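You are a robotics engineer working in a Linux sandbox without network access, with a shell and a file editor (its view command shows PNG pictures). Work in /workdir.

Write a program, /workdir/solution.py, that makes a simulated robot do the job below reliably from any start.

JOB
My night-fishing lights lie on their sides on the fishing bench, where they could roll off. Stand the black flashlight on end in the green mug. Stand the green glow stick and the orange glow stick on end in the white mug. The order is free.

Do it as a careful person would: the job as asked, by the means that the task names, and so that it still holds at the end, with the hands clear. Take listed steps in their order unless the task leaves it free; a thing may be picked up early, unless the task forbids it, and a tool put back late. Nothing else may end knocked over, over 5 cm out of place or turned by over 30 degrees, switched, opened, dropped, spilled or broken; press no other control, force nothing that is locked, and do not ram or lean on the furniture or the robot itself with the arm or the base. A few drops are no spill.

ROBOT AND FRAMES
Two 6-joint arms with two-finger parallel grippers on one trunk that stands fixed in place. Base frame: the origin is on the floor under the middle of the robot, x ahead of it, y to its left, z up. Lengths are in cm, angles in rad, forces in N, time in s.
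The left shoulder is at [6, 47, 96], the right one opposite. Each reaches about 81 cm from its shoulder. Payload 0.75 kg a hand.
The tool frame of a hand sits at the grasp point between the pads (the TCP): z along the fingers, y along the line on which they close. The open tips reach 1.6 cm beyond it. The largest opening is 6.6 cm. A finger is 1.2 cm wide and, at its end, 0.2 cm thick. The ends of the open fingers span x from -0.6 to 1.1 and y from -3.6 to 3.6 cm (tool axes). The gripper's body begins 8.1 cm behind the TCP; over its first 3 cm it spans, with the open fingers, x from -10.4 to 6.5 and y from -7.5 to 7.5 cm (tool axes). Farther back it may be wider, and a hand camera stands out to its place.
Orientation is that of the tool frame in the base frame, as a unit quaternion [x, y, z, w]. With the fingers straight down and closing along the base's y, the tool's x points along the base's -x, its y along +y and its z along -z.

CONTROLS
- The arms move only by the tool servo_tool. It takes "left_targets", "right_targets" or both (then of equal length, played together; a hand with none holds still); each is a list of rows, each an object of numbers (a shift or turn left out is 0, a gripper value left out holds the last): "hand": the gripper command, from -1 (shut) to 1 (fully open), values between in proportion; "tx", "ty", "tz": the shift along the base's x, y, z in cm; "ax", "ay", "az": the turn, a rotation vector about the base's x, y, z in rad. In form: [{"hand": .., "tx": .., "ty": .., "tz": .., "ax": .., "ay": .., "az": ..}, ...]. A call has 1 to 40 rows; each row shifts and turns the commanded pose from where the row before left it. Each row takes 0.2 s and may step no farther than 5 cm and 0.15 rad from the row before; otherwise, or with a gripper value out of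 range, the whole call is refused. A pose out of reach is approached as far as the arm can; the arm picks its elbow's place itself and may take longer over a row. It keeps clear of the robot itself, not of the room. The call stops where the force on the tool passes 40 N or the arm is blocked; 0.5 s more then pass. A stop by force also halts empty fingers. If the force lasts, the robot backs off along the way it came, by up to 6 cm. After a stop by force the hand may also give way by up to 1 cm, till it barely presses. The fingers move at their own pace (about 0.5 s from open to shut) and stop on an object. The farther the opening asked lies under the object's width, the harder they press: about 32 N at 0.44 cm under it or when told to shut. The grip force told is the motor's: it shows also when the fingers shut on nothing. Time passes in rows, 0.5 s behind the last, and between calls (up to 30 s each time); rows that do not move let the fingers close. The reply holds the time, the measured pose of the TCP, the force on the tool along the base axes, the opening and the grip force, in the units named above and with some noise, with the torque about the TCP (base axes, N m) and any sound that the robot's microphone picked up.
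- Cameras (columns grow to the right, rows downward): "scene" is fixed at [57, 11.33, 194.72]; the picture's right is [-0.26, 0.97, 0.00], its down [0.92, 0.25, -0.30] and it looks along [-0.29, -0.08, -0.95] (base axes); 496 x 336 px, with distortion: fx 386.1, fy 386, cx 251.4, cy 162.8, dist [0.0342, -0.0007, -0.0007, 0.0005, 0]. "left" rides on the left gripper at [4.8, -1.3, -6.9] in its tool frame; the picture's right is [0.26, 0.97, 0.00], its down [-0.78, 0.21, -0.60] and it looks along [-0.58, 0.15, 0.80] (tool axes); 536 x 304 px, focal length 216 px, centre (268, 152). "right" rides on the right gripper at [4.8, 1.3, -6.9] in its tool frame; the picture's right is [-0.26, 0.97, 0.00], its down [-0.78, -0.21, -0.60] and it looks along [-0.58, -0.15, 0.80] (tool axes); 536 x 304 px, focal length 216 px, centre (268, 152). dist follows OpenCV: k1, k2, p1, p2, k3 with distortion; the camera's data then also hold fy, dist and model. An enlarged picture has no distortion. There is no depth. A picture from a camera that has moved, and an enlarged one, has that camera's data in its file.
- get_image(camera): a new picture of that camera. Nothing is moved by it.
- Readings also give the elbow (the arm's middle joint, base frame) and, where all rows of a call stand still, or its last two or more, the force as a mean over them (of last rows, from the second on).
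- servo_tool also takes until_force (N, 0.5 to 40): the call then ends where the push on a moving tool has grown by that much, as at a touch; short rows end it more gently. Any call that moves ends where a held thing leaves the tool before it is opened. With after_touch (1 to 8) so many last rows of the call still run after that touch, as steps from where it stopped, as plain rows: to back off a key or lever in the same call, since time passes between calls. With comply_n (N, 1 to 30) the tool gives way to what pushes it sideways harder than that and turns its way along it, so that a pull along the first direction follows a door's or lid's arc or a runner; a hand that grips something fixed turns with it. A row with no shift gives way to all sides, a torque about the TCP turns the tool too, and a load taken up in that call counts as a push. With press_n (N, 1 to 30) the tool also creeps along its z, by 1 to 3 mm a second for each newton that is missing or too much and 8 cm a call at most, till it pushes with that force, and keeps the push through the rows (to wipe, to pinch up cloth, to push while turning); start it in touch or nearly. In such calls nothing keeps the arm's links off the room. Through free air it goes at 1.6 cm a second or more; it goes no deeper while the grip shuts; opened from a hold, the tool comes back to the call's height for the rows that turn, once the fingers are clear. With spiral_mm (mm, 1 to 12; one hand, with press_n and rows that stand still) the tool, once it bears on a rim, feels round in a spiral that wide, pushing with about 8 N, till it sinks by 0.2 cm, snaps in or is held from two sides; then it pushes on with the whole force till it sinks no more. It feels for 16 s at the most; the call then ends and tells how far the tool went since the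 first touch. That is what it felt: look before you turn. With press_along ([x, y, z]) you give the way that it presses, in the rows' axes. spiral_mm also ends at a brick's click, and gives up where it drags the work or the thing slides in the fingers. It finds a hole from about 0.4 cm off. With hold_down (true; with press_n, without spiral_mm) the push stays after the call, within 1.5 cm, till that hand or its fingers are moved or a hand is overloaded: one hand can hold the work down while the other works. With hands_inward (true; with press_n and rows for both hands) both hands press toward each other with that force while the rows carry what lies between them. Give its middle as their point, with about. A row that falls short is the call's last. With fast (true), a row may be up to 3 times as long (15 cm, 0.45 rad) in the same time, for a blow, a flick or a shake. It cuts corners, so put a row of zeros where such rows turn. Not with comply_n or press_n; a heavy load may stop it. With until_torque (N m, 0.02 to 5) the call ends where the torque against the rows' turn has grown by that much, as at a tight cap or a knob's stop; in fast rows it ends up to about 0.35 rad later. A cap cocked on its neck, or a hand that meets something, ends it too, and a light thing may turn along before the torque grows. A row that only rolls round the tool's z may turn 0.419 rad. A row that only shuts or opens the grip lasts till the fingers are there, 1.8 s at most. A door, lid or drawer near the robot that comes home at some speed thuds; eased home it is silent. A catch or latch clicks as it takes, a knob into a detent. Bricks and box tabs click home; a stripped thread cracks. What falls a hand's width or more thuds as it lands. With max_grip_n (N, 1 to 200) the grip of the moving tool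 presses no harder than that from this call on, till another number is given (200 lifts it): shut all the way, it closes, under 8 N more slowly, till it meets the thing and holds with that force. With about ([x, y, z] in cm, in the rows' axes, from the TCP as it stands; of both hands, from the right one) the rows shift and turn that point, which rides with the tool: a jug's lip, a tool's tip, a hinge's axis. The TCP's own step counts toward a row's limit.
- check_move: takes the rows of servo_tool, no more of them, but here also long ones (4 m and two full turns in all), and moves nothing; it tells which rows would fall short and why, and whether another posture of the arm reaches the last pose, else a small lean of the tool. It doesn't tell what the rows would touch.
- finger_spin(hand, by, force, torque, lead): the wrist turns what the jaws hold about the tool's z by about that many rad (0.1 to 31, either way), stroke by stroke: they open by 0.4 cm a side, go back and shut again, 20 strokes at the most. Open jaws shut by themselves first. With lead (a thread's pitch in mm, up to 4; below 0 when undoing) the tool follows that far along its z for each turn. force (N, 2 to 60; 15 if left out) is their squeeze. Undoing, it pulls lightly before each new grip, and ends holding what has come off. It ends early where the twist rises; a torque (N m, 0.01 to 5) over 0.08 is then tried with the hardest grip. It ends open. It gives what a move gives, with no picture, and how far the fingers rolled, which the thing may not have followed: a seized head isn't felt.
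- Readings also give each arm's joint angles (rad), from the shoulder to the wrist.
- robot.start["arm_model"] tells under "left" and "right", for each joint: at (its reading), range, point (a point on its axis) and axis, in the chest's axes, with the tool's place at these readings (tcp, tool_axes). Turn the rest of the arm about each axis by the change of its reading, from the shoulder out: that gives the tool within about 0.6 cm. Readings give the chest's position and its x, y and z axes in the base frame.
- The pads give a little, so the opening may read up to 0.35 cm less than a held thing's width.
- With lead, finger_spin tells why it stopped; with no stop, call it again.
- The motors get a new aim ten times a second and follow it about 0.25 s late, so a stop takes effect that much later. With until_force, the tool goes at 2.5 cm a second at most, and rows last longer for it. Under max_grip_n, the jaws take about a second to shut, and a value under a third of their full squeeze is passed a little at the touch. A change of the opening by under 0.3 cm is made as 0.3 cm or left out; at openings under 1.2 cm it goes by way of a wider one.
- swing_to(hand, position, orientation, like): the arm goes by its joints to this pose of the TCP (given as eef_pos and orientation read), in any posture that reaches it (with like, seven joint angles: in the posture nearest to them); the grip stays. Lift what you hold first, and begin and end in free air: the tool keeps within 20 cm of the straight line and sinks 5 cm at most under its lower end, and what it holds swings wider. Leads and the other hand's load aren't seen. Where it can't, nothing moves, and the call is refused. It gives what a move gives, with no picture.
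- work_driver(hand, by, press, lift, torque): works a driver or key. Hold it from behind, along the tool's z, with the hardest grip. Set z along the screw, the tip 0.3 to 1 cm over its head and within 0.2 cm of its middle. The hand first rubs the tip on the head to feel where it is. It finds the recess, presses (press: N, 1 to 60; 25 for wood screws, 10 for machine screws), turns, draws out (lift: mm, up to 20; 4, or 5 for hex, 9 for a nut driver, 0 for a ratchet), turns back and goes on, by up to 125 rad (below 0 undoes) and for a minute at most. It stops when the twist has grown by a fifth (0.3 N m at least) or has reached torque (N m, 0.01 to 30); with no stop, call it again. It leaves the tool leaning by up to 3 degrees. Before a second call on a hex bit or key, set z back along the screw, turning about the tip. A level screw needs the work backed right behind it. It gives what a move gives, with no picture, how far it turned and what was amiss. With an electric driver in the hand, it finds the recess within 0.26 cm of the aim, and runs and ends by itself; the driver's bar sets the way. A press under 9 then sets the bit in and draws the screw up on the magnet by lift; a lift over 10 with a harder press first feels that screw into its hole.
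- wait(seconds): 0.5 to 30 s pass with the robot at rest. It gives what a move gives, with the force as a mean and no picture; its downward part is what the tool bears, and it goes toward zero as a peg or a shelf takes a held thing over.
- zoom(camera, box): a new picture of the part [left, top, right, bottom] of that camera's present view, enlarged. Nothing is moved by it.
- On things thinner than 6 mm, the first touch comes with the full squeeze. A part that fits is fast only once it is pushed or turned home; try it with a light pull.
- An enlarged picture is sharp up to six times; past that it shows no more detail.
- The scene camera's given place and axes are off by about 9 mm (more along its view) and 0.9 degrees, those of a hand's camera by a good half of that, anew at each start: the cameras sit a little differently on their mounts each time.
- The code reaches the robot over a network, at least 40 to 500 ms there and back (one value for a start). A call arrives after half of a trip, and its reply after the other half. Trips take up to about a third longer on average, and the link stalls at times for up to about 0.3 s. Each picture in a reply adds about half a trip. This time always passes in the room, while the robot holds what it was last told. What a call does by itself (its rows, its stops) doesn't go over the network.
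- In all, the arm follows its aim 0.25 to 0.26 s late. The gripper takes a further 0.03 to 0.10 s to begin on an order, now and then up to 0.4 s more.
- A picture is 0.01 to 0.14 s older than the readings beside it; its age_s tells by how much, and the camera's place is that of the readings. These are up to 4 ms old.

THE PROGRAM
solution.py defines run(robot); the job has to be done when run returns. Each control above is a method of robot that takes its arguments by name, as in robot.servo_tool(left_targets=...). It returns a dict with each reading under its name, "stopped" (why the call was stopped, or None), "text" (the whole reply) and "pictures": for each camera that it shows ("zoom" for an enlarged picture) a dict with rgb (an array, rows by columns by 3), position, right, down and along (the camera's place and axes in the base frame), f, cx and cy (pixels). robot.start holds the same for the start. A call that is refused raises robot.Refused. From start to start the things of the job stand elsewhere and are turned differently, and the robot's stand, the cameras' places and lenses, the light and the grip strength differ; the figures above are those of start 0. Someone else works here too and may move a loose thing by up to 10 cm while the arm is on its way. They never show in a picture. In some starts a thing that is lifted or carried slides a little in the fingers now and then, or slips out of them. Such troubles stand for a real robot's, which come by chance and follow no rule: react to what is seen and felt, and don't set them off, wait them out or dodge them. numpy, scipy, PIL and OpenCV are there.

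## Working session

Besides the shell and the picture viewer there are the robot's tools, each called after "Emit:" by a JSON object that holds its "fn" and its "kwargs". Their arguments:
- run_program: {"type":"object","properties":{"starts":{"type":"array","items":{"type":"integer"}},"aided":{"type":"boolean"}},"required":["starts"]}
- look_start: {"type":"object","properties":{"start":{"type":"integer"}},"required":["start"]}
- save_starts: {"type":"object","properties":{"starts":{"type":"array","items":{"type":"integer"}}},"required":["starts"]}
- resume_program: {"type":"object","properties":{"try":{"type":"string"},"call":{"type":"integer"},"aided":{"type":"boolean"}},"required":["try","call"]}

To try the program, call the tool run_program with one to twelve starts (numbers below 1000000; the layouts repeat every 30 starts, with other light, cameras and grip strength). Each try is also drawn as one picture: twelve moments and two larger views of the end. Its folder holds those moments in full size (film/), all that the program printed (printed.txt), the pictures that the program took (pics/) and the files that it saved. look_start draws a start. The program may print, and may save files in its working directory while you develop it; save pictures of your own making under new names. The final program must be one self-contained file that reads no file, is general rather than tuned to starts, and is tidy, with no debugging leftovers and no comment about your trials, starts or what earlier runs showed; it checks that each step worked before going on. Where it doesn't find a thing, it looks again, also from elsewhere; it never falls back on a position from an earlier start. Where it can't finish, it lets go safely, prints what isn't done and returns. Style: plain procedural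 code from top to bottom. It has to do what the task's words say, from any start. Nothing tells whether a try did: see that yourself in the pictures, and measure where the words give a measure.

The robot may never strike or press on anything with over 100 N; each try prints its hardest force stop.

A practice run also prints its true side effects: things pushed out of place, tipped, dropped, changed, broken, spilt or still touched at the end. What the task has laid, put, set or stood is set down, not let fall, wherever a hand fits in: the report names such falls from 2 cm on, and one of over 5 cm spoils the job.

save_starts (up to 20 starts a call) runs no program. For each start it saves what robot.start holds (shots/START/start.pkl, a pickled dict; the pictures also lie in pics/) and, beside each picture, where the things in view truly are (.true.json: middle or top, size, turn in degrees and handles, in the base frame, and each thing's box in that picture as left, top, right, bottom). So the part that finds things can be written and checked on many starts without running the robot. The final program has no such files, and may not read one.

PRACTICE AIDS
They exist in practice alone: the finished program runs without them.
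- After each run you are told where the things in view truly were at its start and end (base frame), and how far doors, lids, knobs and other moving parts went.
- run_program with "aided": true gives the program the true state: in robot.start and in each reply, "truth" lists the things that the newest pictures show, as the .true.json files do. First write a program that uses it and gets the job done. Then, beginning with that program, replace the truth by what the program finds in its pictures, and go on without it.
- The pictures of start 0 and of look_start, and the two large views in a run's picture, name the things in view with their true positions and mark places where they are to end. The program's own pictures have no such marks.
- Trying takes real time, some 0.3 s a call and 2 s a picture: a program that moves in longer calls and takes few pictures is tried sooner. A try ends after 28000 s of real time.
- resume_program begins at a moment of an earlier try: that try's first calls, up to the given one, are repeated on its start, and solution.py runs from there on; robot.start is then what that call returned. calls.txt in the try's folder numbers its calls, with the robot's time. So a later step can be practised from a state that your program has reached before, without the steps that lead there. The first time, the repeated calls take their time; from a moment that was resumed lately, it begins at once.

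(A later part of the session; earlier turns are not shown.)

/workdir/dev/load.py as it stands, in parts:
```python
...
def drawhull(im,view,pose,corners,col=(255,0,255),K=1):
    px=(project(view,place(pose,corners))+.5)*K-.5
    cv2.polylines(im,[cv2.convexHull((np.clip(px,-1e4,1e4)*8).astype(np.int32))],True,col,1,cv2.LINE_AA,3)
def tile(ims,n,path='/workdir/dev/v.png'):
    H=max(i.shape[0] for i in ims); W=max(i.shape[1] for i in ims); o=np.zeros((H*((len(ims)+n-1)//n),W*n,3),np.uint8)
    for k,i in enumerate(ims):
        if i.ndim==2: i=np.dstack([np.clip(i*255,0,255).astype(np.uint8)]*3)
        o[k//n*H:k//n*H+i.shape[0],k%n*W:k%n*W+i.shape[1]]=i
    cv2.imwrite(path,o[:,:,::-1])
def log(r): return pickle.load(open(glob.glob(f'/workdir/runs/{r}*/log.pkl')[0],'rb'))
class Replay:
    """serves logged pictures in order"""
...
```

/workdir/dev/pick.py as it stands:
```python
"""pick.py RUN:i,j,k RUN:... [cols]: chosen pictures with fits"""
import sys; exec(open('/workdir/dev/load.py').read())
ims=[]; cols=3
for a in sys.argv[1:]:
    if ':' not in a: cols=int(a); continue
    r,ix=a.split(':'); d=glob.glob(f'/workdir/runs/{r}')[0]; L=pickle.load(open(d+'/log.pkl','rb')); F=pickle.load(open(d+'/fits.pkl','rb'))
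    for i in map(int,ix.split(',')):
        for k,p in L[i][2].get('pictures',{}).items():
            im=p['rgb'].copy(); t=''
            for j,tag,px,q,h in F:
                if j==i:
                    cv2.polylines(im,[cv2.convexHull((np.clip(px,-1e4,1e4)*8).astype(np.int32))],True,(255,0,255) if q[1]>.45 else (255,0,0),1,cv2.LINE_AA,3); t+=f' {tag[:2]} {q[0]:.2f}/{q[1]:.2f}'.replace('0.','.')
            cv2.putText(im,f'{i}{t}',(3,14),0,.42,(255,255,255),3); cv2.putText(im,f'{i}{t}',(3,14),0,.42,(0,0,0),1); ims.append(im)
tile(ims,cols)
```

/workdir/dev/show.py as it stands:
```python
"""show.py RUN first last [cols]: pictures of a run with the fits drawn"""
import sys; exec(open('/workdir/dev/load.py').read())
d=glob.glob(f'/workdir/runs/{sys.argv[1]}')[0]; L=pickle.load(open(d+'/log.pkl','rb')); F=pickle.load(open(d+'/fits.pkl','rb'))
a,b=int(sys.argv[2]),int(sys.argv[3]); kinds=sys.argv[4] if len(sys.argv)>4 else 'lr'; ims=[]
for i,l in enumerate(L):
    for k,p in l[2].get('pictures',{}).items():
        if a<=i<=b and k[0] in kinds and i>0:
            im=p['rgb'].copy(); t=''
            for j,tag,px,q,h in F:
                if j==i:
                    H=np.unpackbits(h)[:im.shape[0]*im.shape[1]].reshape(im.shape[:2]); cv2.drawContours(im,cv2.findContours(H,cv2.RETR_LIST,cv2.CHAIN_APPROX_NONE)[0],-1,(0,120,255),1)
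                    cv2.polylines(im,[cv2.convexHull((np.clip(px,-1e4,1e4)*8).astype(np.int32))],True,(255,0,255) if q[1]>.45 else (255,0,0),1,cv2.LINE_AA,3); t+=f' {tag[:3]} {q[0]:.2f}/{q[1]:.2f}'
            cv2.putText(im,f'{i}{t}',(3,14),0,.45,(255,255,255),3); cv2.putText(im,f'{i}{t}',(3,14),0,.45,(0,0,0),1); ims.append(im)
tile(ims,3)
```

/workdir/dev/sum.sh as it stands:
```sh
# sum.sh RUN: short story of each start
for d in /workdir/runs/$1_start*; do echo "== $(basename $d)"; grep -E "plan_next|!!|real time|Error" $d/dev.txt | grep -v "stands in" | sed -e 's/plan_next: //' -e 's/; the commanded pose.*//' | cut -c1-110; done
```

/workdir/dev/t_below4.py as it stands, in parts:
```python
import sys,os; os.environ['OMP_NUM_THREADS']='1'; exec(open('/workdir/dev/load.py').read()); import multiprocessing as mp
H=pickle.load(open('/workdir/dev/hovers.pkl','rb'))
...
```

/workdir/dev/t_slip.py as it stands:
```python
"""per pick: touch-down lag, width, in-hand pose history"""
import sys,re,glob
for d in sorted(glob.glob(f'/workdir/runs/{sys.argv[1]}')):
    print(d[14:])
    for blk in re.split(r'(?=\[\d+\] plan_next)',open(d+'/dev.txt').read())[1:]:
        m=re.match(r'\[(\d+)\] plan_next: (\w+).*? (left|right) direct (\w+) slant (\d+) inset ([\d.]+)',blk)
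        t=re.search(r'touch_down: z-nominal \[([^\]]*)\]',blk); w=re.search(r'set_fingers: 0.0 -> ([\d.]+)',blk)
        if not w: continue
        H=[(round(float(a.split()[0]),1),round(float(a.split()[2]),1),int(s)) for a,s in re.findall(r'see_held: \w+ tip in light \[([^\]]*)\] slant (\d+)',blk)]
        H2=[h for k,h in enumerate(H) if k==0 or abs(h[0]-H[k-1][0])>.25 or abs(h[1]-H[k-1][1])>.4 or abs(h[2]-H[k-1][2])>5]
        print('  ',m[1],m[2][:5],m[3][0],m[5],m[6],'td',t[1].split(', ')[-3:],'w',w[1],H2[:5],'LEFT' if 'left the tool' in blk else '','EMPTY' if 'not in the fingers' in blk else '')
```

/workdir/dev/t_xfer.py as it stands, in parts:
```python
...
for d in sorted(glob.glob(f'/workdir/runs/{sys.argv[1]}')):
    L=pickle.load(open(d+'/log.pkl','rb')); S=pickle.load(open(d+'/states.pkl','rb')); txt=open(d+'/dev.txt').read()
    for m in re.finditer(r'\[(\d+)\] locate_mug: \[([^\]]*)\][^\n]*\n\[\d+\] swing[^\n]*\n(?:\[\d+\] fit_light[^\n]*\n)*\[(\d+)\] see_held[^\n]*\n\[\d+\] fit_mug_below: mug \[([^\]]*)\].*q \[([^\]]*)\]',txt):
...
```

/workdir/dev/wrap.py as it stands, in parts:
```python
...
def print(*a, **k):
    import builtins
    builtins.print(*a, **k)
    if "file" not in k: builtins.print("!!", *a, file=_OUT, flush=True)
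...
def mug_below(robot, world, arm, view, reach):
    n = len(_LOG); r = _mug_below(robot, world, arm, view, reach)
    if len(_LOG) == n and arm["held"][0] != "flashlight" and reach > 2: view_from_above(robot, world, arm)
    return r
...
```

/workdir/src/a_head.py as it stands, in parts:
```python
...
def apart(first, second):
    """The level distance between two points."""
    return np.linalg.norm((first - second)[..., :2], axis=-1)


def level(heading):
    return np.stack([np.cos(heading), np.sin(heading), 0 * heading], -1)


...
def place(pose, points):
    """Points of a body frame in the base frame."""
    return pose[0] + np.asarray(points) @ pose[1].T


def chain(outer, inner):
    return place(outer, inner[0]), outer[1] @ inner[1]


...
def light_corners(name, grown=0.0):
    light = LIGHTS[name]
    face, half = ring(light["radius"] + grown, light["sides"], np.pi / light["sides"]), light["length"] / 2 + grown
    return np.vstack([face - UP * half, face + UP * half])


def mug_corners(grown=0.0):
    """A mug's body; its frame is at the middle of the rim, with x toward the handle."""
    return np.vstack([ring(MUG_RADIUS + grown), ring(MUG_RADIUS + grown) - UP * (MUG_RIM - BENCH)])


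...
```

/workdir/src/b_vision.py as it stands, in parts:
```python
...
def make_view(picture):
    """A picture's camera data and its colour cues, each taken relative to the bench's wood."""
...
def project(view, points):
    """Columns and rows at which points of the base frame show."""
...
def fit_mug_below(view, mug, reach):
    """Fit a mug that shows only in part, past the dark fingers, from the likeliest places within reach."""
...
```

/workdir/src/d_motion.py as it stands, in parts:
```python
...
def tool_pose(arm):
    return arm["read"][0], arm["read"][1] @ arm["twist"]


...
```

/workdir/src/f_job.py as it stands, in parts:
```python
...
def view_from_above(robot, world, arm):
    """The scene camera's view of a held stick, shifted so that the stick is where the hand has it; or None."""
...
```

```bash
cd /workdir; python3 dev/t_slip.py '015_*' | tr -d "'"; sh dev/sum.sh 015 | grep -v "plan\|direct\|STOPPED\|not in the f"
```

```text
015_start17
   11 flash r 52 1.8 td [0.01, -0.17, -0.17] w 3.83 [] LEFT EMPTY
   31 flash r 47 1.8 td [-0.05, -0.32, -0.32] w 3.65 [] LEFT EMPTY
   53 flash r 57 1.8 td [0.07, -0.24, -0.23] w 3.63 [(0.6, -3.2, 57)]  
   96 green r 67 3.0 td [-0.2, -0.2, 0.01] w 1.45 [] LEFT EMPTY
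   119 green r 74 3.0 td [0.3, 0.3, 0.27] w 1.32 [] LEFT EMPTY
   145 green r 67 3.0 td [-0.06, -0.03, -0.0] w 1.41 [(0.1, -3.7, 69)]  
   193 orang l 60 1.8 td [-0.2, -0.2, -0.2] w 1.43 [(0.3, -5.3, 59)]  
015_start18
   14 green l 60 3.0 td [-0.08, -0.1, -0.07] w 1.46 [] LEFT EMPTY
   38 orang l 60 3.0 td [-0.61, -0.59, -0.58] w 1.44 [(0.5, -4.0, 60)] LEFT EMPTY
   68 orang l 67 3.0 td [-0.87, -0.84, -0.82] w 1.44 [(0.5, -3.8, 68)]  
   123 flash l 52 1.8 td [-0.01, -0.29, -0.09] w 3.74 [(0.6, -3.2, 52)]  
   166 flash l 52 1.8 td [-0.08, -0.35, -0.35] w 3.64 [(0.6, -3.2, 52), (1.1, -2.9, 50)]  
   204 flash l 57 1.8 td [0.07, 0.06, 0.09] w 3.86 [(0.6, -3.2, 57)]  
   250 green l 53 3.0 td [0.05, 0.06, 0.08] w 1.44 [(0.2, -4.1, 53)]  
015_start20
   11 orang l 67 3.0 td [-0.6, -0.58, -0.56] w 1.45 [(0.5, -3.9, 67)]  
   62 green l 67 3.0 td [-0.28, -0.27, -0.23] w 1.43 [(0.1, -3.6, 68)]  
   104 flash r 52 1.8 td [-0.2, -0.54, -0.36] w 3.84 [(0.6, -3.2, 52), (1.2, -2.4, 47)]  
   160 green l 60 3.0 td [-0.26, -0.25, -0.23] w 1.45 [(0.3, -3.7, 61)] LEFT EMPTY
   185 green l 53 3.0 td [-0.26, -0.28, -0.27] w 1.45 [] LEFT EMPTY
   207 green l 74 3.0 td [-0.58, -0.6, -0.6] w 1.46 [(0.5, -3.7, 74)]  
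   247 green l 67 3.0 td [-0.56, -0.58, -0.4] w 1.45 [(0.3, -3.3, 67)]  
   291 green l 60 3.0 td [-0.44, -0.44, -0.4] w 1.46 [(0.1, -3.7, 60)]  
015_start24
   12 flash r 52 1.8 td [0.05, -0.25, -0.3] w 3.78 [(0.6, -3.2, 52), (0.9, -2.9, 52)]  
   59 orang l 67 3.0 td [-0.46, -0.47, -0.47] w 1.41 [(0.1, -4.1, 66)]  
   110 green l 67 3.0 td [-0.08, -0.08, -0.08] w 1.41 [(0.0, -4.0, 66)]  
015_start25
   11 orang l 60 3.0 td [-0.45, -0.45, -0.42] w 1.48 [(0.5, -3.9, 59)]  
   57 flash r 52 1.8 td [-0.02, -0.28, -0.23] w 3.83 [] LEFT EMPTY
   78 flash r 47 1.8 td [0.03, -0.17, -0.21] w 3.65 [(0.6, -3.2, 47)] LEFT EMPTY
   100 flash r 57 1.8 td [-0.19, -0.39, -0.43] w 3.65 [] LEFT EMPTY
   123 flash r 52 1.8 td [-0.14, -0.31, -0.37] w 3.65 [(0.6, -3.2, 52), (0.9, -2.8, 53)]  
   167 green l 60 3.0 td [0.12, 0.15, 0.43] w 1.33 [(-0.2, -2.0, 60), (-0.5, -3.9, 59), (-0.1, -3.8, 52)]  
015_start26
   11 flash r 57 1.8 td [-0.04, -0.2, -0.27] w 3.94 [(0.6, -3.2, 57), (0.6, -2.8, 59)]  
   55 green r 67 3.0 td [-0.86, -0.86, -0.86] w 3.54 []  EMPTY
   86 green r 60 3.0 td [-0.87, -0.87, -0.84] w 3.77 []  EMPTY
   115 green r 74 3.0 td [-0.93, -0.94, -0.93] w 3.67 []  EMPTY
   146 green r 80 3.0 td [-0.96, -0.97, -0.88] w 3.32 []  EMPTY
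   176 green r 67 3.0 td [-0.94, -0.94, -0.9] w 3.6 []  EMPTY
   206 green r 60 3.0 td [-0.89, -0.92, -0.85] w 3.57 []  EMPTY
   235 green r 74 3.0 td [-0.69, -0.7, -0.61] w 3.3 []  EMPTY
   264 green r 80 3.0 td [-0.96, -0.97, -0.95] w 3.42 []  EMPTY
   293 green l 60 4.0 td [0.1, 0.13, 0.26] w 1.31 [(-0.2, -2.9, 62)]  
   343 orang l 74 3.0 td [-0.11, -0.11, -0.09] w 1.39 [(0.1, -3.7, 76), (-0.1, -3.8, 76)]  
== 015_start17
real time 801 cpu 43
== 015_start18
!! The flashlight has slid in the fingers.
real time 966 cpu 49
== 015_start20
!! The green stick is not where it was.
real time 1192 cpu 57
== 015_start24
real time 526 cpu 24
== 015_start25
real time 734 cpu 44
== 015_start26
real time 1208 cpu 58
```

```bash
cd /workdir; python3 - <<'E'
exec(open('dev/load.py').read())
def dump(run,ix):
    L=log(run); print(run)
    for i in ix:
        n,k,r=L[i]
        if n=='servo_tool':
            h='right' if 'right_targets' in k else 'left'; rows=k[h+'_targets']
            print(i,r['t'],h,len(rows),np.sum([[x.get(a,0) for a in('tx','ty','tz')] for x in rows],0),rows[0].get('hand'),r[h+'_eef_pos'],'F',r[h+'_contact_force'],r[h+'_width'],r[h+'_grasp_force'],(r['stopped'] or '')[:50], [l for l in r['text'].splitlines() if 'sound' in l or 'heard' in l])
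        elif 'truth' in r: print(i,n,[(t['name'][:5],t['centre'],t['yaw'],t['tilt']) for t in r['truth'] if t['name'] in('glow stick','flashlight')])
dump('015_start26',range(64,79)); dump('015_start17',list(range(22,27))+list(range(43,47))+[110,111,112,114]); dump('015_start25',[70,71,73,90,91,92,93,95,114,115,117])
E
python3 dev/show.py '015_start26*' 56 66 r
```

```text
015_start26
64 97.0 right 4 [ 0.51  0.92 -3.51] None [36.13, -19.48, 90.65] F [-9.8, -9.1, 1.4] 4.0 0.0  []
65 98.1 right 2 [0.16 0.42 1.73] None [36.3, -19.05, 91.0] F [3.7, 0.8, -7.3] 4.0 0.1  []
66 99.3 right 3 [-0.05  0.2  -2.21] None [36.25, -18.87, 90.25] F [-11.7, -9.5, 1.3] 4.0 0.0  []
67 100.1 right 1 [ 0.07  0.16 -0.25] None [36.35, -18.68, 89.87] F [-10.5, -9.7, 1.2] 4.0 0.1  []
68 101.0 right 1 [ 0.07  0.16 -0.25] None [36.44, -18.55, 89.65] F [-10.5, -10.9, 1.2] 4.0 0.1  []
69 101.8 right 1 [ 0.07  0.16 -0.25] None [36.53, -18.41, 89.44] F [-10.4, -9.2, 0.8] 4.0 0.1  []
70 102.6 right 1 [ 0.07  0.16 -0.25] None [36.61, -18.34, 89.39] F [-12.3, -12.5, 7.6] 4.01 0.7  []
71 103.4 right 1 [ 0.07  0.16 -0.25] None [36.66, -18.28, 89.36] F [-19.5, -20.6, 13.1] 4.06 1.3  []
72 104.3 right 1 [ 0.07  0.16 -0.25] None [36.67, -18.18, 89.36] F [-22.4, -24.5, 16.5] 4.11 2.0  []
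73 105.5 right 3 [ 0.02 -0.18  1.26] None [36.63, -18.06, 89.36] F [-11.3, -8.3, -1.7] 4.08 1.5  []
74 111.1 right 1 [0 0 0] -1.0 [36.43, -17.94, 89.37] F [-12.6, -9.2, 0.2] 3.54 20.6  []
75 112.1 right 1 [0 0 0] 0.40606060606060623 [36.61, -17.92, 89.47] F [-9.3, -5.9, -0.8] 4.62 0.0  []
76 114.5 right 9 [-2.51 -4.09 10.83] None [34.5, -21.81, 99.62] F [-1.7, 0.2, -10.7] 4.62 0.0  []
77 119.3 right 21 [ -4.5  -25.19  16.38] None [30.55, -46.79, 116.69] F [1.5, 1.0, -10.0] 4.62 0.1  []
78 get_image [('flash', [51.5, -24.9, 93.7], -162.0, 90), ('glow ', [37.5, -14.1, 88.7], 82.0, 0), ('glow ', [43.9, 18.8, 88.7], 86.0, 0)]
015_start17
22 36.3 right 2 [-0.32  0.02  0.43] None [48.3, -34.44, 90.01] F [0.2, -1.6, -1.8] 6.6 0.0  []
23 37.9 right 1 [0 0 0] -1.0 [48.28, -34.44, 90.01] F [-2.4, -2.1, 0.6] 3.83 32.9  []
24 40.4 right 10 [ 0.07 -0.03 14.01] None [48.41, -34.39, 97.88] F [-2.5, -2.6, -0.6] 0.0 22.8 stopped in row 7 (right hand): the held thing left []
25 45.5 right 22 [-18.68 -12.63  18.79] None [30.3, -47.02, 116.36] F [1.7, 0.5, -9.2] 0.0 22.2  []
26 get_image [('flash', [51.5, -32.9, 89.8], -14.0, 23), ('glow ', [45.3, -11.5, 88.7], -86.0, 0), ('glow ', [54.0, 17.4, 88.7], -7.0, 0)]
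43 70.0 right 1 [0 0 0] -1.0 [48.17, -33.29, 89.68] F [2.8, 1.7, 0.6] 3.65 33.3  []
44 72.3 right 10 [ 0.1  -0.12 14.03] None [48.32, -33.23, 96.49] F [-0.7, -1.0, 0.9] 0.0 24.2 stopped in row 6 (right hand): the held thing left []
45 73.4 right 1 [0 0 0] -0.6666666666666666 [48.32, -33.23, 96.49] F [-1.7, -1.0, -0.5] 1.1 0.1  []
46 74.7 right 3 [-3.02  0.83  3.26] None [45.64, -32.29, 99.14] F [12.7, 7.7, -1.5] 1.1 0.1  []
110 171.5 right 5 [ 0.33 -0.02  2.  ] None [45.34, -15.69, 90.55] F [-11.5, -7.3, -3.9] 4.0 0.1  []
111 172.6 right 1 [0 0 0] -1.0 [45.36, -15.71, 90.59] F [-11.3, -6.7, -1.0] 1.45 33.1  []
112 175.7 right 10 [ 0.02 -0.21 14.62] None [45.93, -15.42, 102.82] F [8.9, 4.0, 5.2] 0.0 25.5 stopped in row 10 (right hand): the held thing lef []
114 get_image [('flash', [55.3, -11.5, 93.7], -50.0, 90), ('glow ', [47.0, -12.7, 88.7], -81.0, 120), ('glow ', [54.0, 17.4, 88.7], -7.0, 0)]
015_start25
70 101.4 right 1 [0 0 0] -1.0 [42.63, -33.62, 90.27] F [6.3, 5.6, -0.1] 3.83 25.6  []
71 103.8 right 10 [-0.08  0.15 13.85] None [42.52, -33.45, 97.7] F [-1.7, -0.5, -0.3] 0.0 17.1 stopped in row 7 (right hand): the held thing left []
73 get_image [('flash', [45.2, -33.2, 89.8], -5.0, 23), ('glow ', [47.6, -9.9, 88.7], 138.0, 0), ('glow ', [45.2, 6.0, 95.0], 57.0, 75)]
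90 133.2 right 1 [0 0 0] -1.0 [42.19, -33.52, 90.17] F [2.2, 2.5, -0.2] 3.65 24.9  []
91 136.0 right 10 [-0.04 -0.23 13.78] None [42.23, -33.63, 102.84] F [1.9, -0.5, -12.0] 3.65 25.2  []
92 get_image [('flash', [45.5, -33.6, 102.8], -6.0, 22), ('glow ', [47.6, -9.9, 88.7], 138.0, 0), ('glow ', [45.2, 6.0, 95.0], 57.0, 75)]
93 141.0 right 25 [-1.66  8.99  7.35] None [41.26, -25.88, 108.91] F [0.8, 0.3, 2.3] 0.0 17.5 stopped in row 18 (right hand): the held thing lef ['heard: thud']
95 get_image [('flash', [43.2, -27.6, 89.8], 108.0, 157), ('glow ', [47.6, -9.9, 88.7], 138.0, 0), ('glow ', [45.2, 6.0, 95.0], 57.0, 75)]
114 175.4 right 1 [0 0 0] -1.0 [44.45, -30.59, 90.52] F [0.6, 1.0, 0.0] 3.65 25.1  []
115 178.0 right 10 [-0.11  0.1  13.9 ] None [44.79, -30.56, 98.5] F [-1.0, -0.6, -1.0] 0.0 18.4 stopped in row 7 (right hand): the held thing left []
117 get_image [('flash', [43.4, -27.9, 89.8], 111.0, 157), ('glow ', [47.6, -9.9, 88.7], 138.0, 0), ('glow ', [45.2, 6.0, 95.0], 57.0, 75)]
```

View /workdir/dev/v.png

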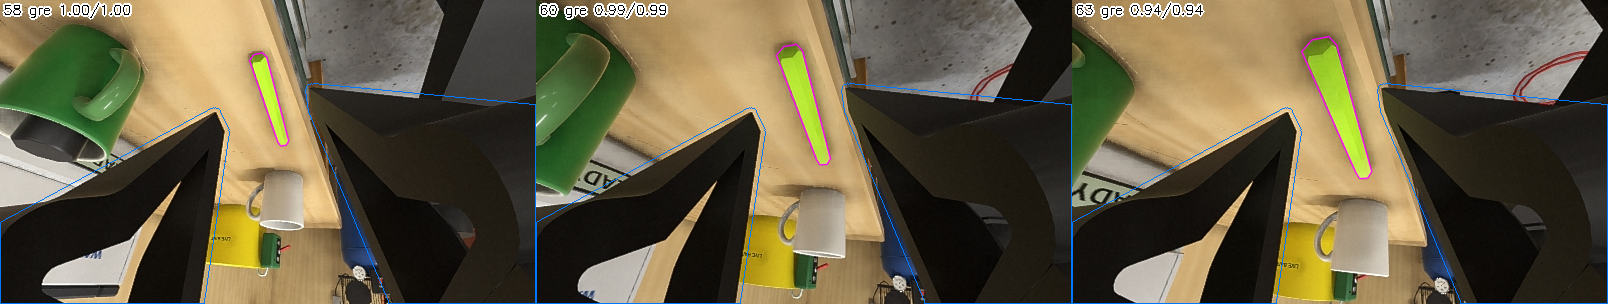

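```bash
cd /workdir; cat > dev/t_drops.py <<'E'
import sys; exec(open('/workdir/dev/load.py').read())
for d in sorted(glob.glob(f'/workdir/runs/{sys.argv[1]}')):
    try: L=pickle.load(open(d+'/log.pkl','rb'))
    except Exception: continue
    def lights(r): return [t for t in r['truth'] if t['name'] in ('glow stick','flashlight')]
    for i,(n,k,r) in enumerate(L):
        if 'left the tool' in (r.get('stopped') or ''):
            h='right' if 'right_targets' in k else 'left'
            sc=[j for j,l in enumerate(L) if l[1].get('camera')=='scene' and l[0]=='get_image' and 'truth' in l[2]]
            if not sc: continue
            a=lights(L[max(j for j in sc if j<i)][2]); b=lights(L[min(j for j in sc if j>i)][2])
            f=lambda A,B:[(t['name'][0],t['centre'],t['yaw']) for t in A if all(np.linalg.norm(np.subtract(t['centre'],u['centre']))>.15 for u in B)]
            print(d[14:],i,r['stopped'][11:17],r[h+'_eef_pos'],f(a,b),'->',f(b,a))
E
python3 dev/t_drops.py '0[01]*' | tr -d "'"
```

```text
Traceback (most recent call last):
  File "/workdir/dev/t_drops.py", line 6, in <module>
    for i,(n,k,r) in enumerate(L):
          ^^^^^^^
ValueError: not enough values to unpack (expected 3, got 2)
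```

```bash
cd /workdir; python3 dev/t_drops.py '01[0125]*' | tr -d "'"
```

```text
010_start4 79 row 10 [45.82, -41.64, 104.37] [(f, [43.4, -38.3, 89.8], -65.0)] -> [(f, [48.5, -42.2, 89.8], -46.0)]
010_start6 122 row 8  [44.08, 28.15, 98.99] [(g, [45.2, 24.2, 88.7], -67.0)] -> [(g, [45.2, 24.9, 88.7], -67.0)]
011_start4 111 row 10 [43.47, -11.71, 103.18] [(g, [46.8, -15.1, 88.7], -50.0)] -> [(g, [44.6, -10.3, 88.7], -42.0)]
012_start17 163 row 15 [47.3, 11.02, 120.22] [(g, [51.0, 9.2, 95.7], 133.0), (g, [54.0, 17.4, 88.7], -7.0)] -> [(g, [50.2, 11.4, 95.5], 123.0), (g, [50.8, 8.9, 95.0], 153.0)]
012_start20 40 row 7  [49.61, 21.49, 98.29] [(g, [53.4, 18.5, 88.7], 136.0)] -> [(g, [50.0, 16.3, 88.7], 141.0)]
012_start20 195 row 11 [41.81, 19.36, 104.05] [(g, [45.7, 21.8, 88.7], -158.0)] -> [(g, [31.0, 32.0, 0.7], 52.0)]
012_start21 69 row 5  [36.66, -23.64, 96.0] [(f, [38.2, -20.4, 90.0], 53.0)] -> [(f, [37.9, -20.2, 89.8], 55.0)]
012_start24 117 row 3  [41.9, 21.49, 91.94] [] -> []
012_start24 221 row 7  [42.42, 21.39, 97.97] [(g, [46.0, 24.1, 88.7], -136.0)] -> [(g, [45.2, 24.1, 88.7], -145.0)]
015_start17 24 row 7  [48.41, -34.39, 97.88] [(f, [51.9, -33.8, 90.0], -6.0)] -> [(f, [51.5, -32.9, 89.8], -14.0)]
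015_start17 44 row 6  [48.32, -33.23, 96.49] [(f, [51.5, -32.9, 89.8], -14.0)] -> [(f, [51.4, -33.2, 89.8], -15.0)]
015_start17 112 row 10 [45.93, -15.42, 102.82] [(g, [45.3, -11.5, 88.7], -86.0)] -> [(g, [47.0, -12.7, 88.7], -81.0)]
015_start17 136 row 6  [47.2, -16.72, 96.65] [(g, [47.0, -12.7, 88.7], -81.0)] -> [(g, [47.8, -12.7, 88.7], -81.0)]
015_start18 29 row 7  [42.37, 5.64, 97.64] [(g, [46.7, 5.5, 88.7], -11.0)] -> [(g, [45.6, 3.8, 88.7], -12.0)]
015_start18 59 row 1  [49.39, 41.36, 103.05] [(g, [52.9, 38.8, 88.7], 152.0)] -> [(g, [49.4, 41.8, 88.7], 154.0)]
015_start20 178 row 12 [44.02, 16.96, 106.55] [(g, [47.4, 15.9, 88.7], 161.0)] -> [(g, [48.3, 20.6, 88.7], -166.0)]
015_start20 201 row 7  [45.08, 19.39, 97.63] [(g, [48.3, 20.6, 88.7], -166.0)] -> [(g, [47.5, 21.6, 88.7], -167.0)]
015_start25 71 row 7  [42.52, -33.45, 97.7] [(f, [45.7, -33.1, 90.0], 1.0)] -> [(f, [45.2, -33.2, 89.8], -5.0)]
015_start25 93 row 18 [41.26, -25.88, 108.91] [(f, [45.2, -33.2, 89.8], -5.0)] -> [(f, [43.2, -27.6, 89.8], 108.0)]
015_start25 115 row 7  [44.79, -30.56, 98.5] [(f, [43.2, -27.6, 89.8], 108.0)] -> [(f, [43.4, -27.9, 89.8], 111.0)]
```

```bash
cd /workdir; sh dev/sum.sh 015 | sed -n '/start18/,/start24/p' | cut -c1-110; sed -n '/^\[123\] plan_next/,/^\[204\] plan_next/p' runs/015_start18/dev.txt | grep "see_held\|locate_mug\|below\|!!\|plan_next\|survey\|let_go\|swing: F" | cut -c1-170; sed -n '/^\[207\] plan_next/,/^\[291\] plan_next/p' runs/015_start20/dev.txt | grep "see_held\|locate_mug\|below\|!!\|plan_next\|survey\|swing: F" | cut -c1-230
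```

```text
== 015_start18
[14] green stick left direct True slant 60 inset 3.0 y [0. 1. 0.] score 5.0
!!    STOPPED 29 stopped in row 7 (left hand): the held thing left the tool
!! The green stick is not in the fingers.
[38] orange stick left direct True slant 60 inset 3.0 y [0. 1. 0.] score 5.0
!!    STOPPED 59 stopped in row 1 (left hand): the held thing left the tool
!! The orange stick is not in the fingers.
[68] orange stick left direct True slant 67 inset 3.0 y [0. 1. 0.] score 4.7
[123] flashlight left direct True slant 52 inset 1.8 y [-0.18  0.98  0.  ] score 4.3
!! The flashlight has slid in the fingers.
[166] flashlight left direct True slant 52 inset 1.8 y [0. 1. 0.] score 4.6
[204] flashlight left direct True slant 57 inset 1.8 y [-0.18  0.98  0.  ] score 4.5
[250] green stick left direct True slant 53 inset 3.0 y [0. 1. 0.] score 3.3
real time 966 cpu 49
== 015_start20
[11] orange stick left direct True slant 67 inset 3.0 y [0. 1. 0.] score 4.7
[62] green stick left direct True slant 67 inset 3.0 y [-0.18  0.98  0.  ] score 4.1
[104] flashlight right direct True slant 52 inset 1.8 y [0. 1. 0.] score 5.0
[147] green stick left direct True slant 60 inset 3.0 y [0. 1. 0.] score 4.6
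!! The green stick is not where it was.
[160] green stick left direct True slant 60 inset 3.0 y [0. 1. 0.] score 4.6
!!    STOPPED 178 stopped in row 12 (left hand): the held thing left the tool
!! The green stick is not in the fingers.
[185] green stick left direct True slant 53 inset 3.0 y [0. 1. 0.] score 4.6
!!    STOPPED 201 stopped in row 7 (left hand): the held thing left the tool
!! The green stick is not in the fingers.
[207] green stick left direct True slant 74 inset 3.0 y [0. 1. 0.] score 4.4
[247] green stick left direct True slant 67 inset 3.0 y [0. 1. 0.] score 4.3
[291] green stick left direct True slant 60 inset 3.0 y [0. 1. 0.] score 4.2
real time 1192 cpu 57
== 015_start24
[123] plan_next: flashlight left direct True slant 52 inset 1.8 y [-0.18  0.98  0.  ] score 4.3
[137] see_held: True tip in light [ 0.6  0.  -3.2] slant 52
[139] see_held: True tip in light [ 0.77 -0.05 -3.06] slant 50
[139] locate_mug: [49.57 -6.31 97.62] twist [ 0.96 -0.1   0.98]
[141] see_held: False tip in light [ 0.77 -0.05 -3.06] slant 50
!! The flashlight has slid in the fingers.
[144] see_held: True tip in light [ 0.78 -0.02 -3.25] slant 48
[144] locate_mug: [49.8  -6.29 97.84] twist [ 1.45 -0.14  1.56]
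[166] survey: {'green mug': ([50.59, -5.78, 97.5 ]), 'white mug': ([50.01, 23.64, 97.5 ]), 'orange stick': ([52.81, 23.56, 95.72]), 'flashlight': ([50.93, 12.74, 89.9 ]),
[166] plan_next: flashlight left direct True slant 52 inset 1.8 y [0. 1. 0.] score 4.6
[181] see_held: False tip in light [ 0.6  0.  -3.2] slant 52
[183] see_held: True tip in light [ 1.11  0.04 -2.91] slant 50
[183] locate_mug: [50.59 -7.52 97.1 ] twist [ 1.06 -2.27  0.65]
[204] survey: {'green mug': ([50.59, -5.78, 97.5 ]), 'white mug': ([50.02, 23.59, 97.5 ]), 'orange stick': ([52.82, 23.51, 95.72]), 'flashlight': ([50.97, 12.62, 89.9 ]),
[204] plan_next: flashlight left direct True slant 57 inset 1.8 y [-0.18  0.98  0.  ] score 4.5
[207] plan_next: green stick left direct True slant 74 inset 3.0 y [0. 1. 0.] score 4.4
[225] see_held: True tip in light [ 0.48  0.01 -3.74] slant 74
[227] see_held: True tip in light [ 0.56  0.02 -3.66] slant 73
[227] locate_mug: None twist [0. 0. 0.]
[229] see_held: True tip in light [ 0.59  0.03 -3.67] slant 73
[229] locate_mug: None twist [0. 0. 0.]
[231] see_held: True tip in light [ 0.66  0.03 -3.66] slant 72
[231] locate_mug: None twist [0. 0. 0.]
[247] survey: {'green mug': ([46.86, -6.09, 97.5 ]), 'white mug': ([49.05,  9.16, 97.5 ]), 'orange stick': ([51.37,  9.15, 95.76]), 'flashlight': ([46.55, -7.16, 93.56]), 'green stick': ([46.16, 22.09, 88.7 ])}['orange stick', 'fl
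[247] plan_next: green stick left direct True slant 67 inset 3.0 y [0. 1. 0.] score 4.3
[265] see_held: True tip in light [ 0.34  0.11 -3.34] slant 67
[268] see_held: True tip in light [ 0.4   0.1  -3.31] slant 67
[268] locate_mug: None twist [0. 0. 0.]
[270] see_held: True tip in light [ 0.4  0.1 -3.3] slant 67
[270] locate_mug: None twist [0. 0. 0.]
[272] see_held: True tip in light [ 0.38  0.09 -3.31] slant 67
[272] locate_mug: None twist [0. 0. 0.]
[291] survey: {'green mug': ([46.86, -6.09, 97.5 ]), 'white mug': ([49.05,  9.17, 97.5 ]), 'orange stick': ([51.37,  9.15, 95.76]), 'flashlight': ([46.55, -7.16, 93.56]), 'green stick': ([45.94, 21.73, 88.7 ])}['orange stick', 'fl
[291] plan_next: green stick left direct True slant 60 inset 3.0 y [0. 1. 0.] score 4.2
```

```bash
cd /workdir; cat > dev/t_above.py <<'E'
"""scene-camera fallback against truth and the hand's own fit"""
import sys; exec(open('/workdir/dev/load.py').read()); ims=[]
for d in sorted(glob.glob(f'/workdir/runs/{sys.argv[1]}')):
    L=pickle.load(open(d+'/log.pkl','rb')); S=pickle.load(open(d+'/states.pkl','rb'))
    base=[make_view(l[2]['pictures']['scene']) for l in L[1:8] if l[0]=='get_image'][0]
    for s in S:
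        if s['fn']!='view_from_above': continue
        i,arm=s['i'],s['arm']; W=dict(things=s['things'],scene_shift=s['shift'],view=base); name=arm['held'][0]
        keep={}; f0=fit_light
        def fit_light(v,*a): r=f0(v,*a); keep.update(r=r,px=project(v,place(r[0],light_corners(name))),v=v); return r
        v=view_from_above(Replay(L,i),W,arm); fit_light=f0
        light=chain(tool_pose(arm),arm['held'][1]); T=L[i-1][2]['truth']+L[i][2].get('truth',[])
        t=min([t for t in T if t['name']=='glow stick'],key=lambda t:np.linalg.norm(t['centre']-light[0]))
        ms=[np.array(t['centre'])-1.87*level(np.radians(t['yaw'])) for t in T if t['name']=='mug']; mug=W['things']['white mug']
        tm=min(ms,key=lambda c:apart(c,mug[0])); ax=np.array(t['centre']); 
        im=keep['v']['rgb'].copy(); cv2.polylines(im,[cv2.convexHull((keep['px']*8).astype(np.int32))],True,(0,0,255),1,cv2.LINE_AA,3); txt=f"{d[-6:]}:{i} {keep['r'][1]:.2f}"
        if v is not None:
            pose,sh,q=fit_mug_below(v,mug,4.5); e=((ax-tm)-(light[0]-pose[0]))[:2]
            cv2.drawContours(im,cv2.findContours(v['hidden'],cv2.RETR_LIST,cv2.CHAIN_APPROX_NONE)[0],-1,(0,120,255),1); drawhull(im,v,pose,mug_corners()); txt+=f' mug {sh:.2f}/{q:.2f} err {e[0]:.1f},{e[1]:.1f}'
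        print(txt,'h',round(light[0][2]-95.7,1)); im=im[:,80:416].copy(); cv2.putText(im,txt.replace('0.','.'),(3,14),0,.42,(255,255,255),3); cv2.putText(im,txt.replace('0.','.'),(3,14),0,.42,(0,0,0),1); ims.append(im)
a=int(sys.argv[2]) if len(sys.argv)>2 else 0
tile(ims[a:a+15],5)
E
python3 dev/t_above.py '015_*'
```

```text
tart17:168 0.86 mug 0.49/0.80 err -0.1,0.0 h 11.1
tart17:175 0.67 mug 0.41/0.87 err -0.1,-0.1 h 6.5
tart17:214 0.65 mug 0.61/0.77 err -0.2,0.1 h 11.9
tart17:219 0.53 mug 0.62/0.75 err -0.4,0.4 h 10.3
tart17:224 0.48 mug 0.63/0.85 err -0.1,0.5 h 6.3
tart17:227 0.47 mug 0.60/0.73 err -0.2,0.5 h 6.1
tart18:94 0.42 mug 0.39/0.88 err -0.4,0.4 h 12.1
tart18:270 0.84 mug 0.44/0.62 err -0.5,0.1 h 11.6
tart20:36 0.53 mug 0.25/0.74 err 0.0,0.0 h 12.0
tart20:39 0.52 mug 0.25/0.69 err 0.1,-0.1 h 10.7
tart20:43 0.53 mug 0.29/0.81 err 0.1,0.0 h 6.8
tart20:318 0.54 mug 0.51/0.82 err 0.4,0.2 h 17.0
tart20:322 0.49 mug 0.49/0.77 err 0.4,0.1 h 10.0
tart20:325 0.49 mug 0.47/0.67 err 0.5,-0.1 h 5.8
tart24:83 0.61 mug 0.63/0.77 err -0.1,0.5 h 12.3
tart24:88 0.49 mug 0.55/0.78 err 0.2,1.0 h 6.5
tart24:91 0.55 mug 0.67/0.81 err 0.0,0.8 h 6.6
tart24:132 0.90 mug 0.63/0.79 err -0.0,-0.3 h 16.1
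tart24:137 0.71 mug 0.65/0.78 err 0.0,0.3 h 6.4
tart25:35 0.47 mug 0.25/0.79 err 0.2,0.1 h 12.7
tart25:40 0.51 mug 0.39/0.84 err 0.3,0.2 h 7.1
tart25:189 0.79 mug 0.26/0.68 err -0.2,-0.4 h 15.8
tart25:196 0.69 mug 0.29/0.57 err -0.1,-0.5 h 9.9
tart25:200 0.66 mug 0.32/0.62 err -0.1,-0.4 h 9.7
tart25:203 0.24 h 6.1
tart25:207 0.65 mug 0.33/0.64 err 0.5,0.2 h 6.2
tart26:315 0.68 mug 0.29/0.68 err 0.1,0.0 h 11.4
tart26:322 0.65 mug 0.33/0.67 err 0.1,-0.0 h 5.9
tart26:364 0.74 mug 0.50/0.68 err 0.5,0.5 h 17.1
```

View /workdir/dev/v.png

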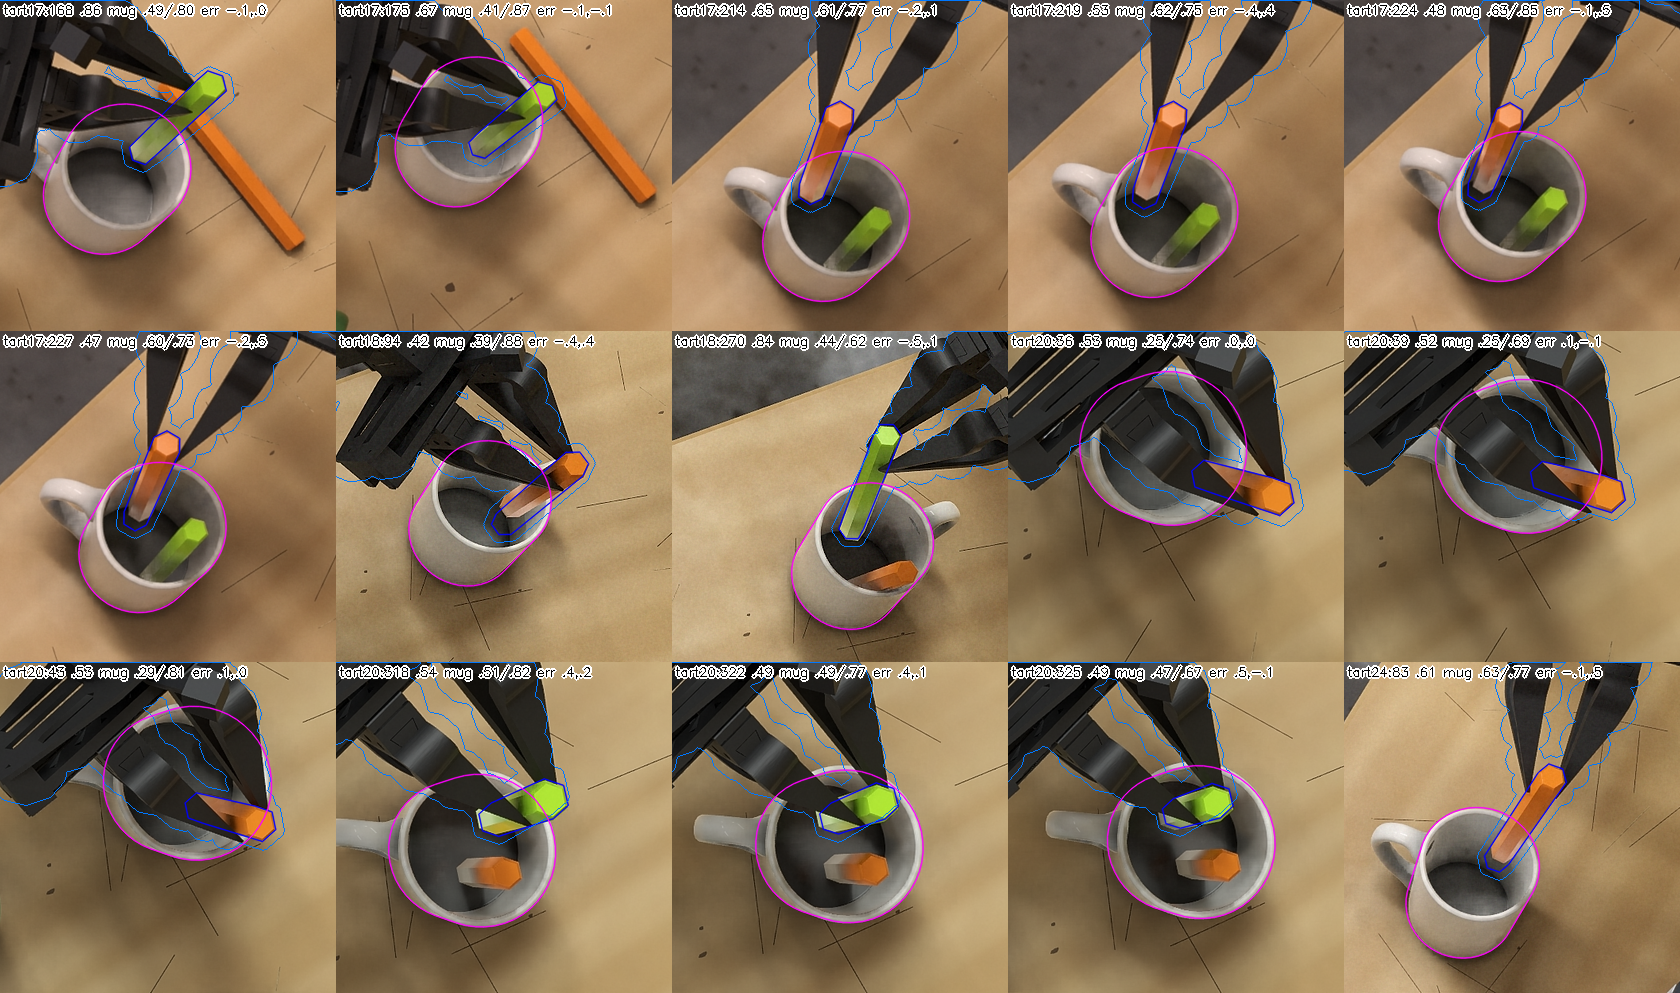

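```bash
cd /workdir; grep "^\[22[79]\]\|^\[231\]\|^\[268\]" runs/015_start20/dev.txt | grep mug | cut -c1-120; python3 dev/pick.py '015_start20:227,229,231,268,270,272'
```

```text
[227] fit_mug: mug [49.64  8.79 97.65] z[-0.  0.  1.] q [0.18 0.73]
[227] fit_mug: mug [46.64  7.74 97.53] z[0. 0. 1.] q [0.05 0.11]
[227] locate_mug: None twist [0. 0. 0.]
[229] fit_mug: mug [50.04  8.74 97.68] z[-0.02  0.    1.  ] q [0.17 0.67]
[229] fit_mug: mug [50.25  8.61 97.55] z[-0.01  0.    1.  ] q [0.19 0.83]
[229] fit_mug: mug [45.45 14.42 97.52] z[-0. -0.  1.] q [0.06 0.21]
[229] locate_mug: None twist [0. 0. 0.]
[231] fit_mug: mug [49.99  9.26 97.84] z[-0.  0.  1.] q [0.2  0.76]
[231] fit_mug: mug [46.6  19.71 97.41] z[ 0.01 -0.    1.  ] q [0.13 0.35]
[231] fit_mug: mug [59.65  1.58 97.6 ] z[-0.  0.  1.] q [0.1  0.25]
[231] fit_mug: mug [50.41  9.4  97.43] z[0.01 0.   1.  ] q [0.2  0.73]
[231] locate_mug: None twist [0. 0. 0.]
[268] fit_mug: mug [49.65  8.72 97.66] z[-0.  0.  1.] q [0.2  0.75]
[268] fit_mug: mug [45.78  7.83 97.48] z[ 0. -0.  1.] q [0.06 0.17]
[268] locate_mug: None twist [0. 0. 0.]
```

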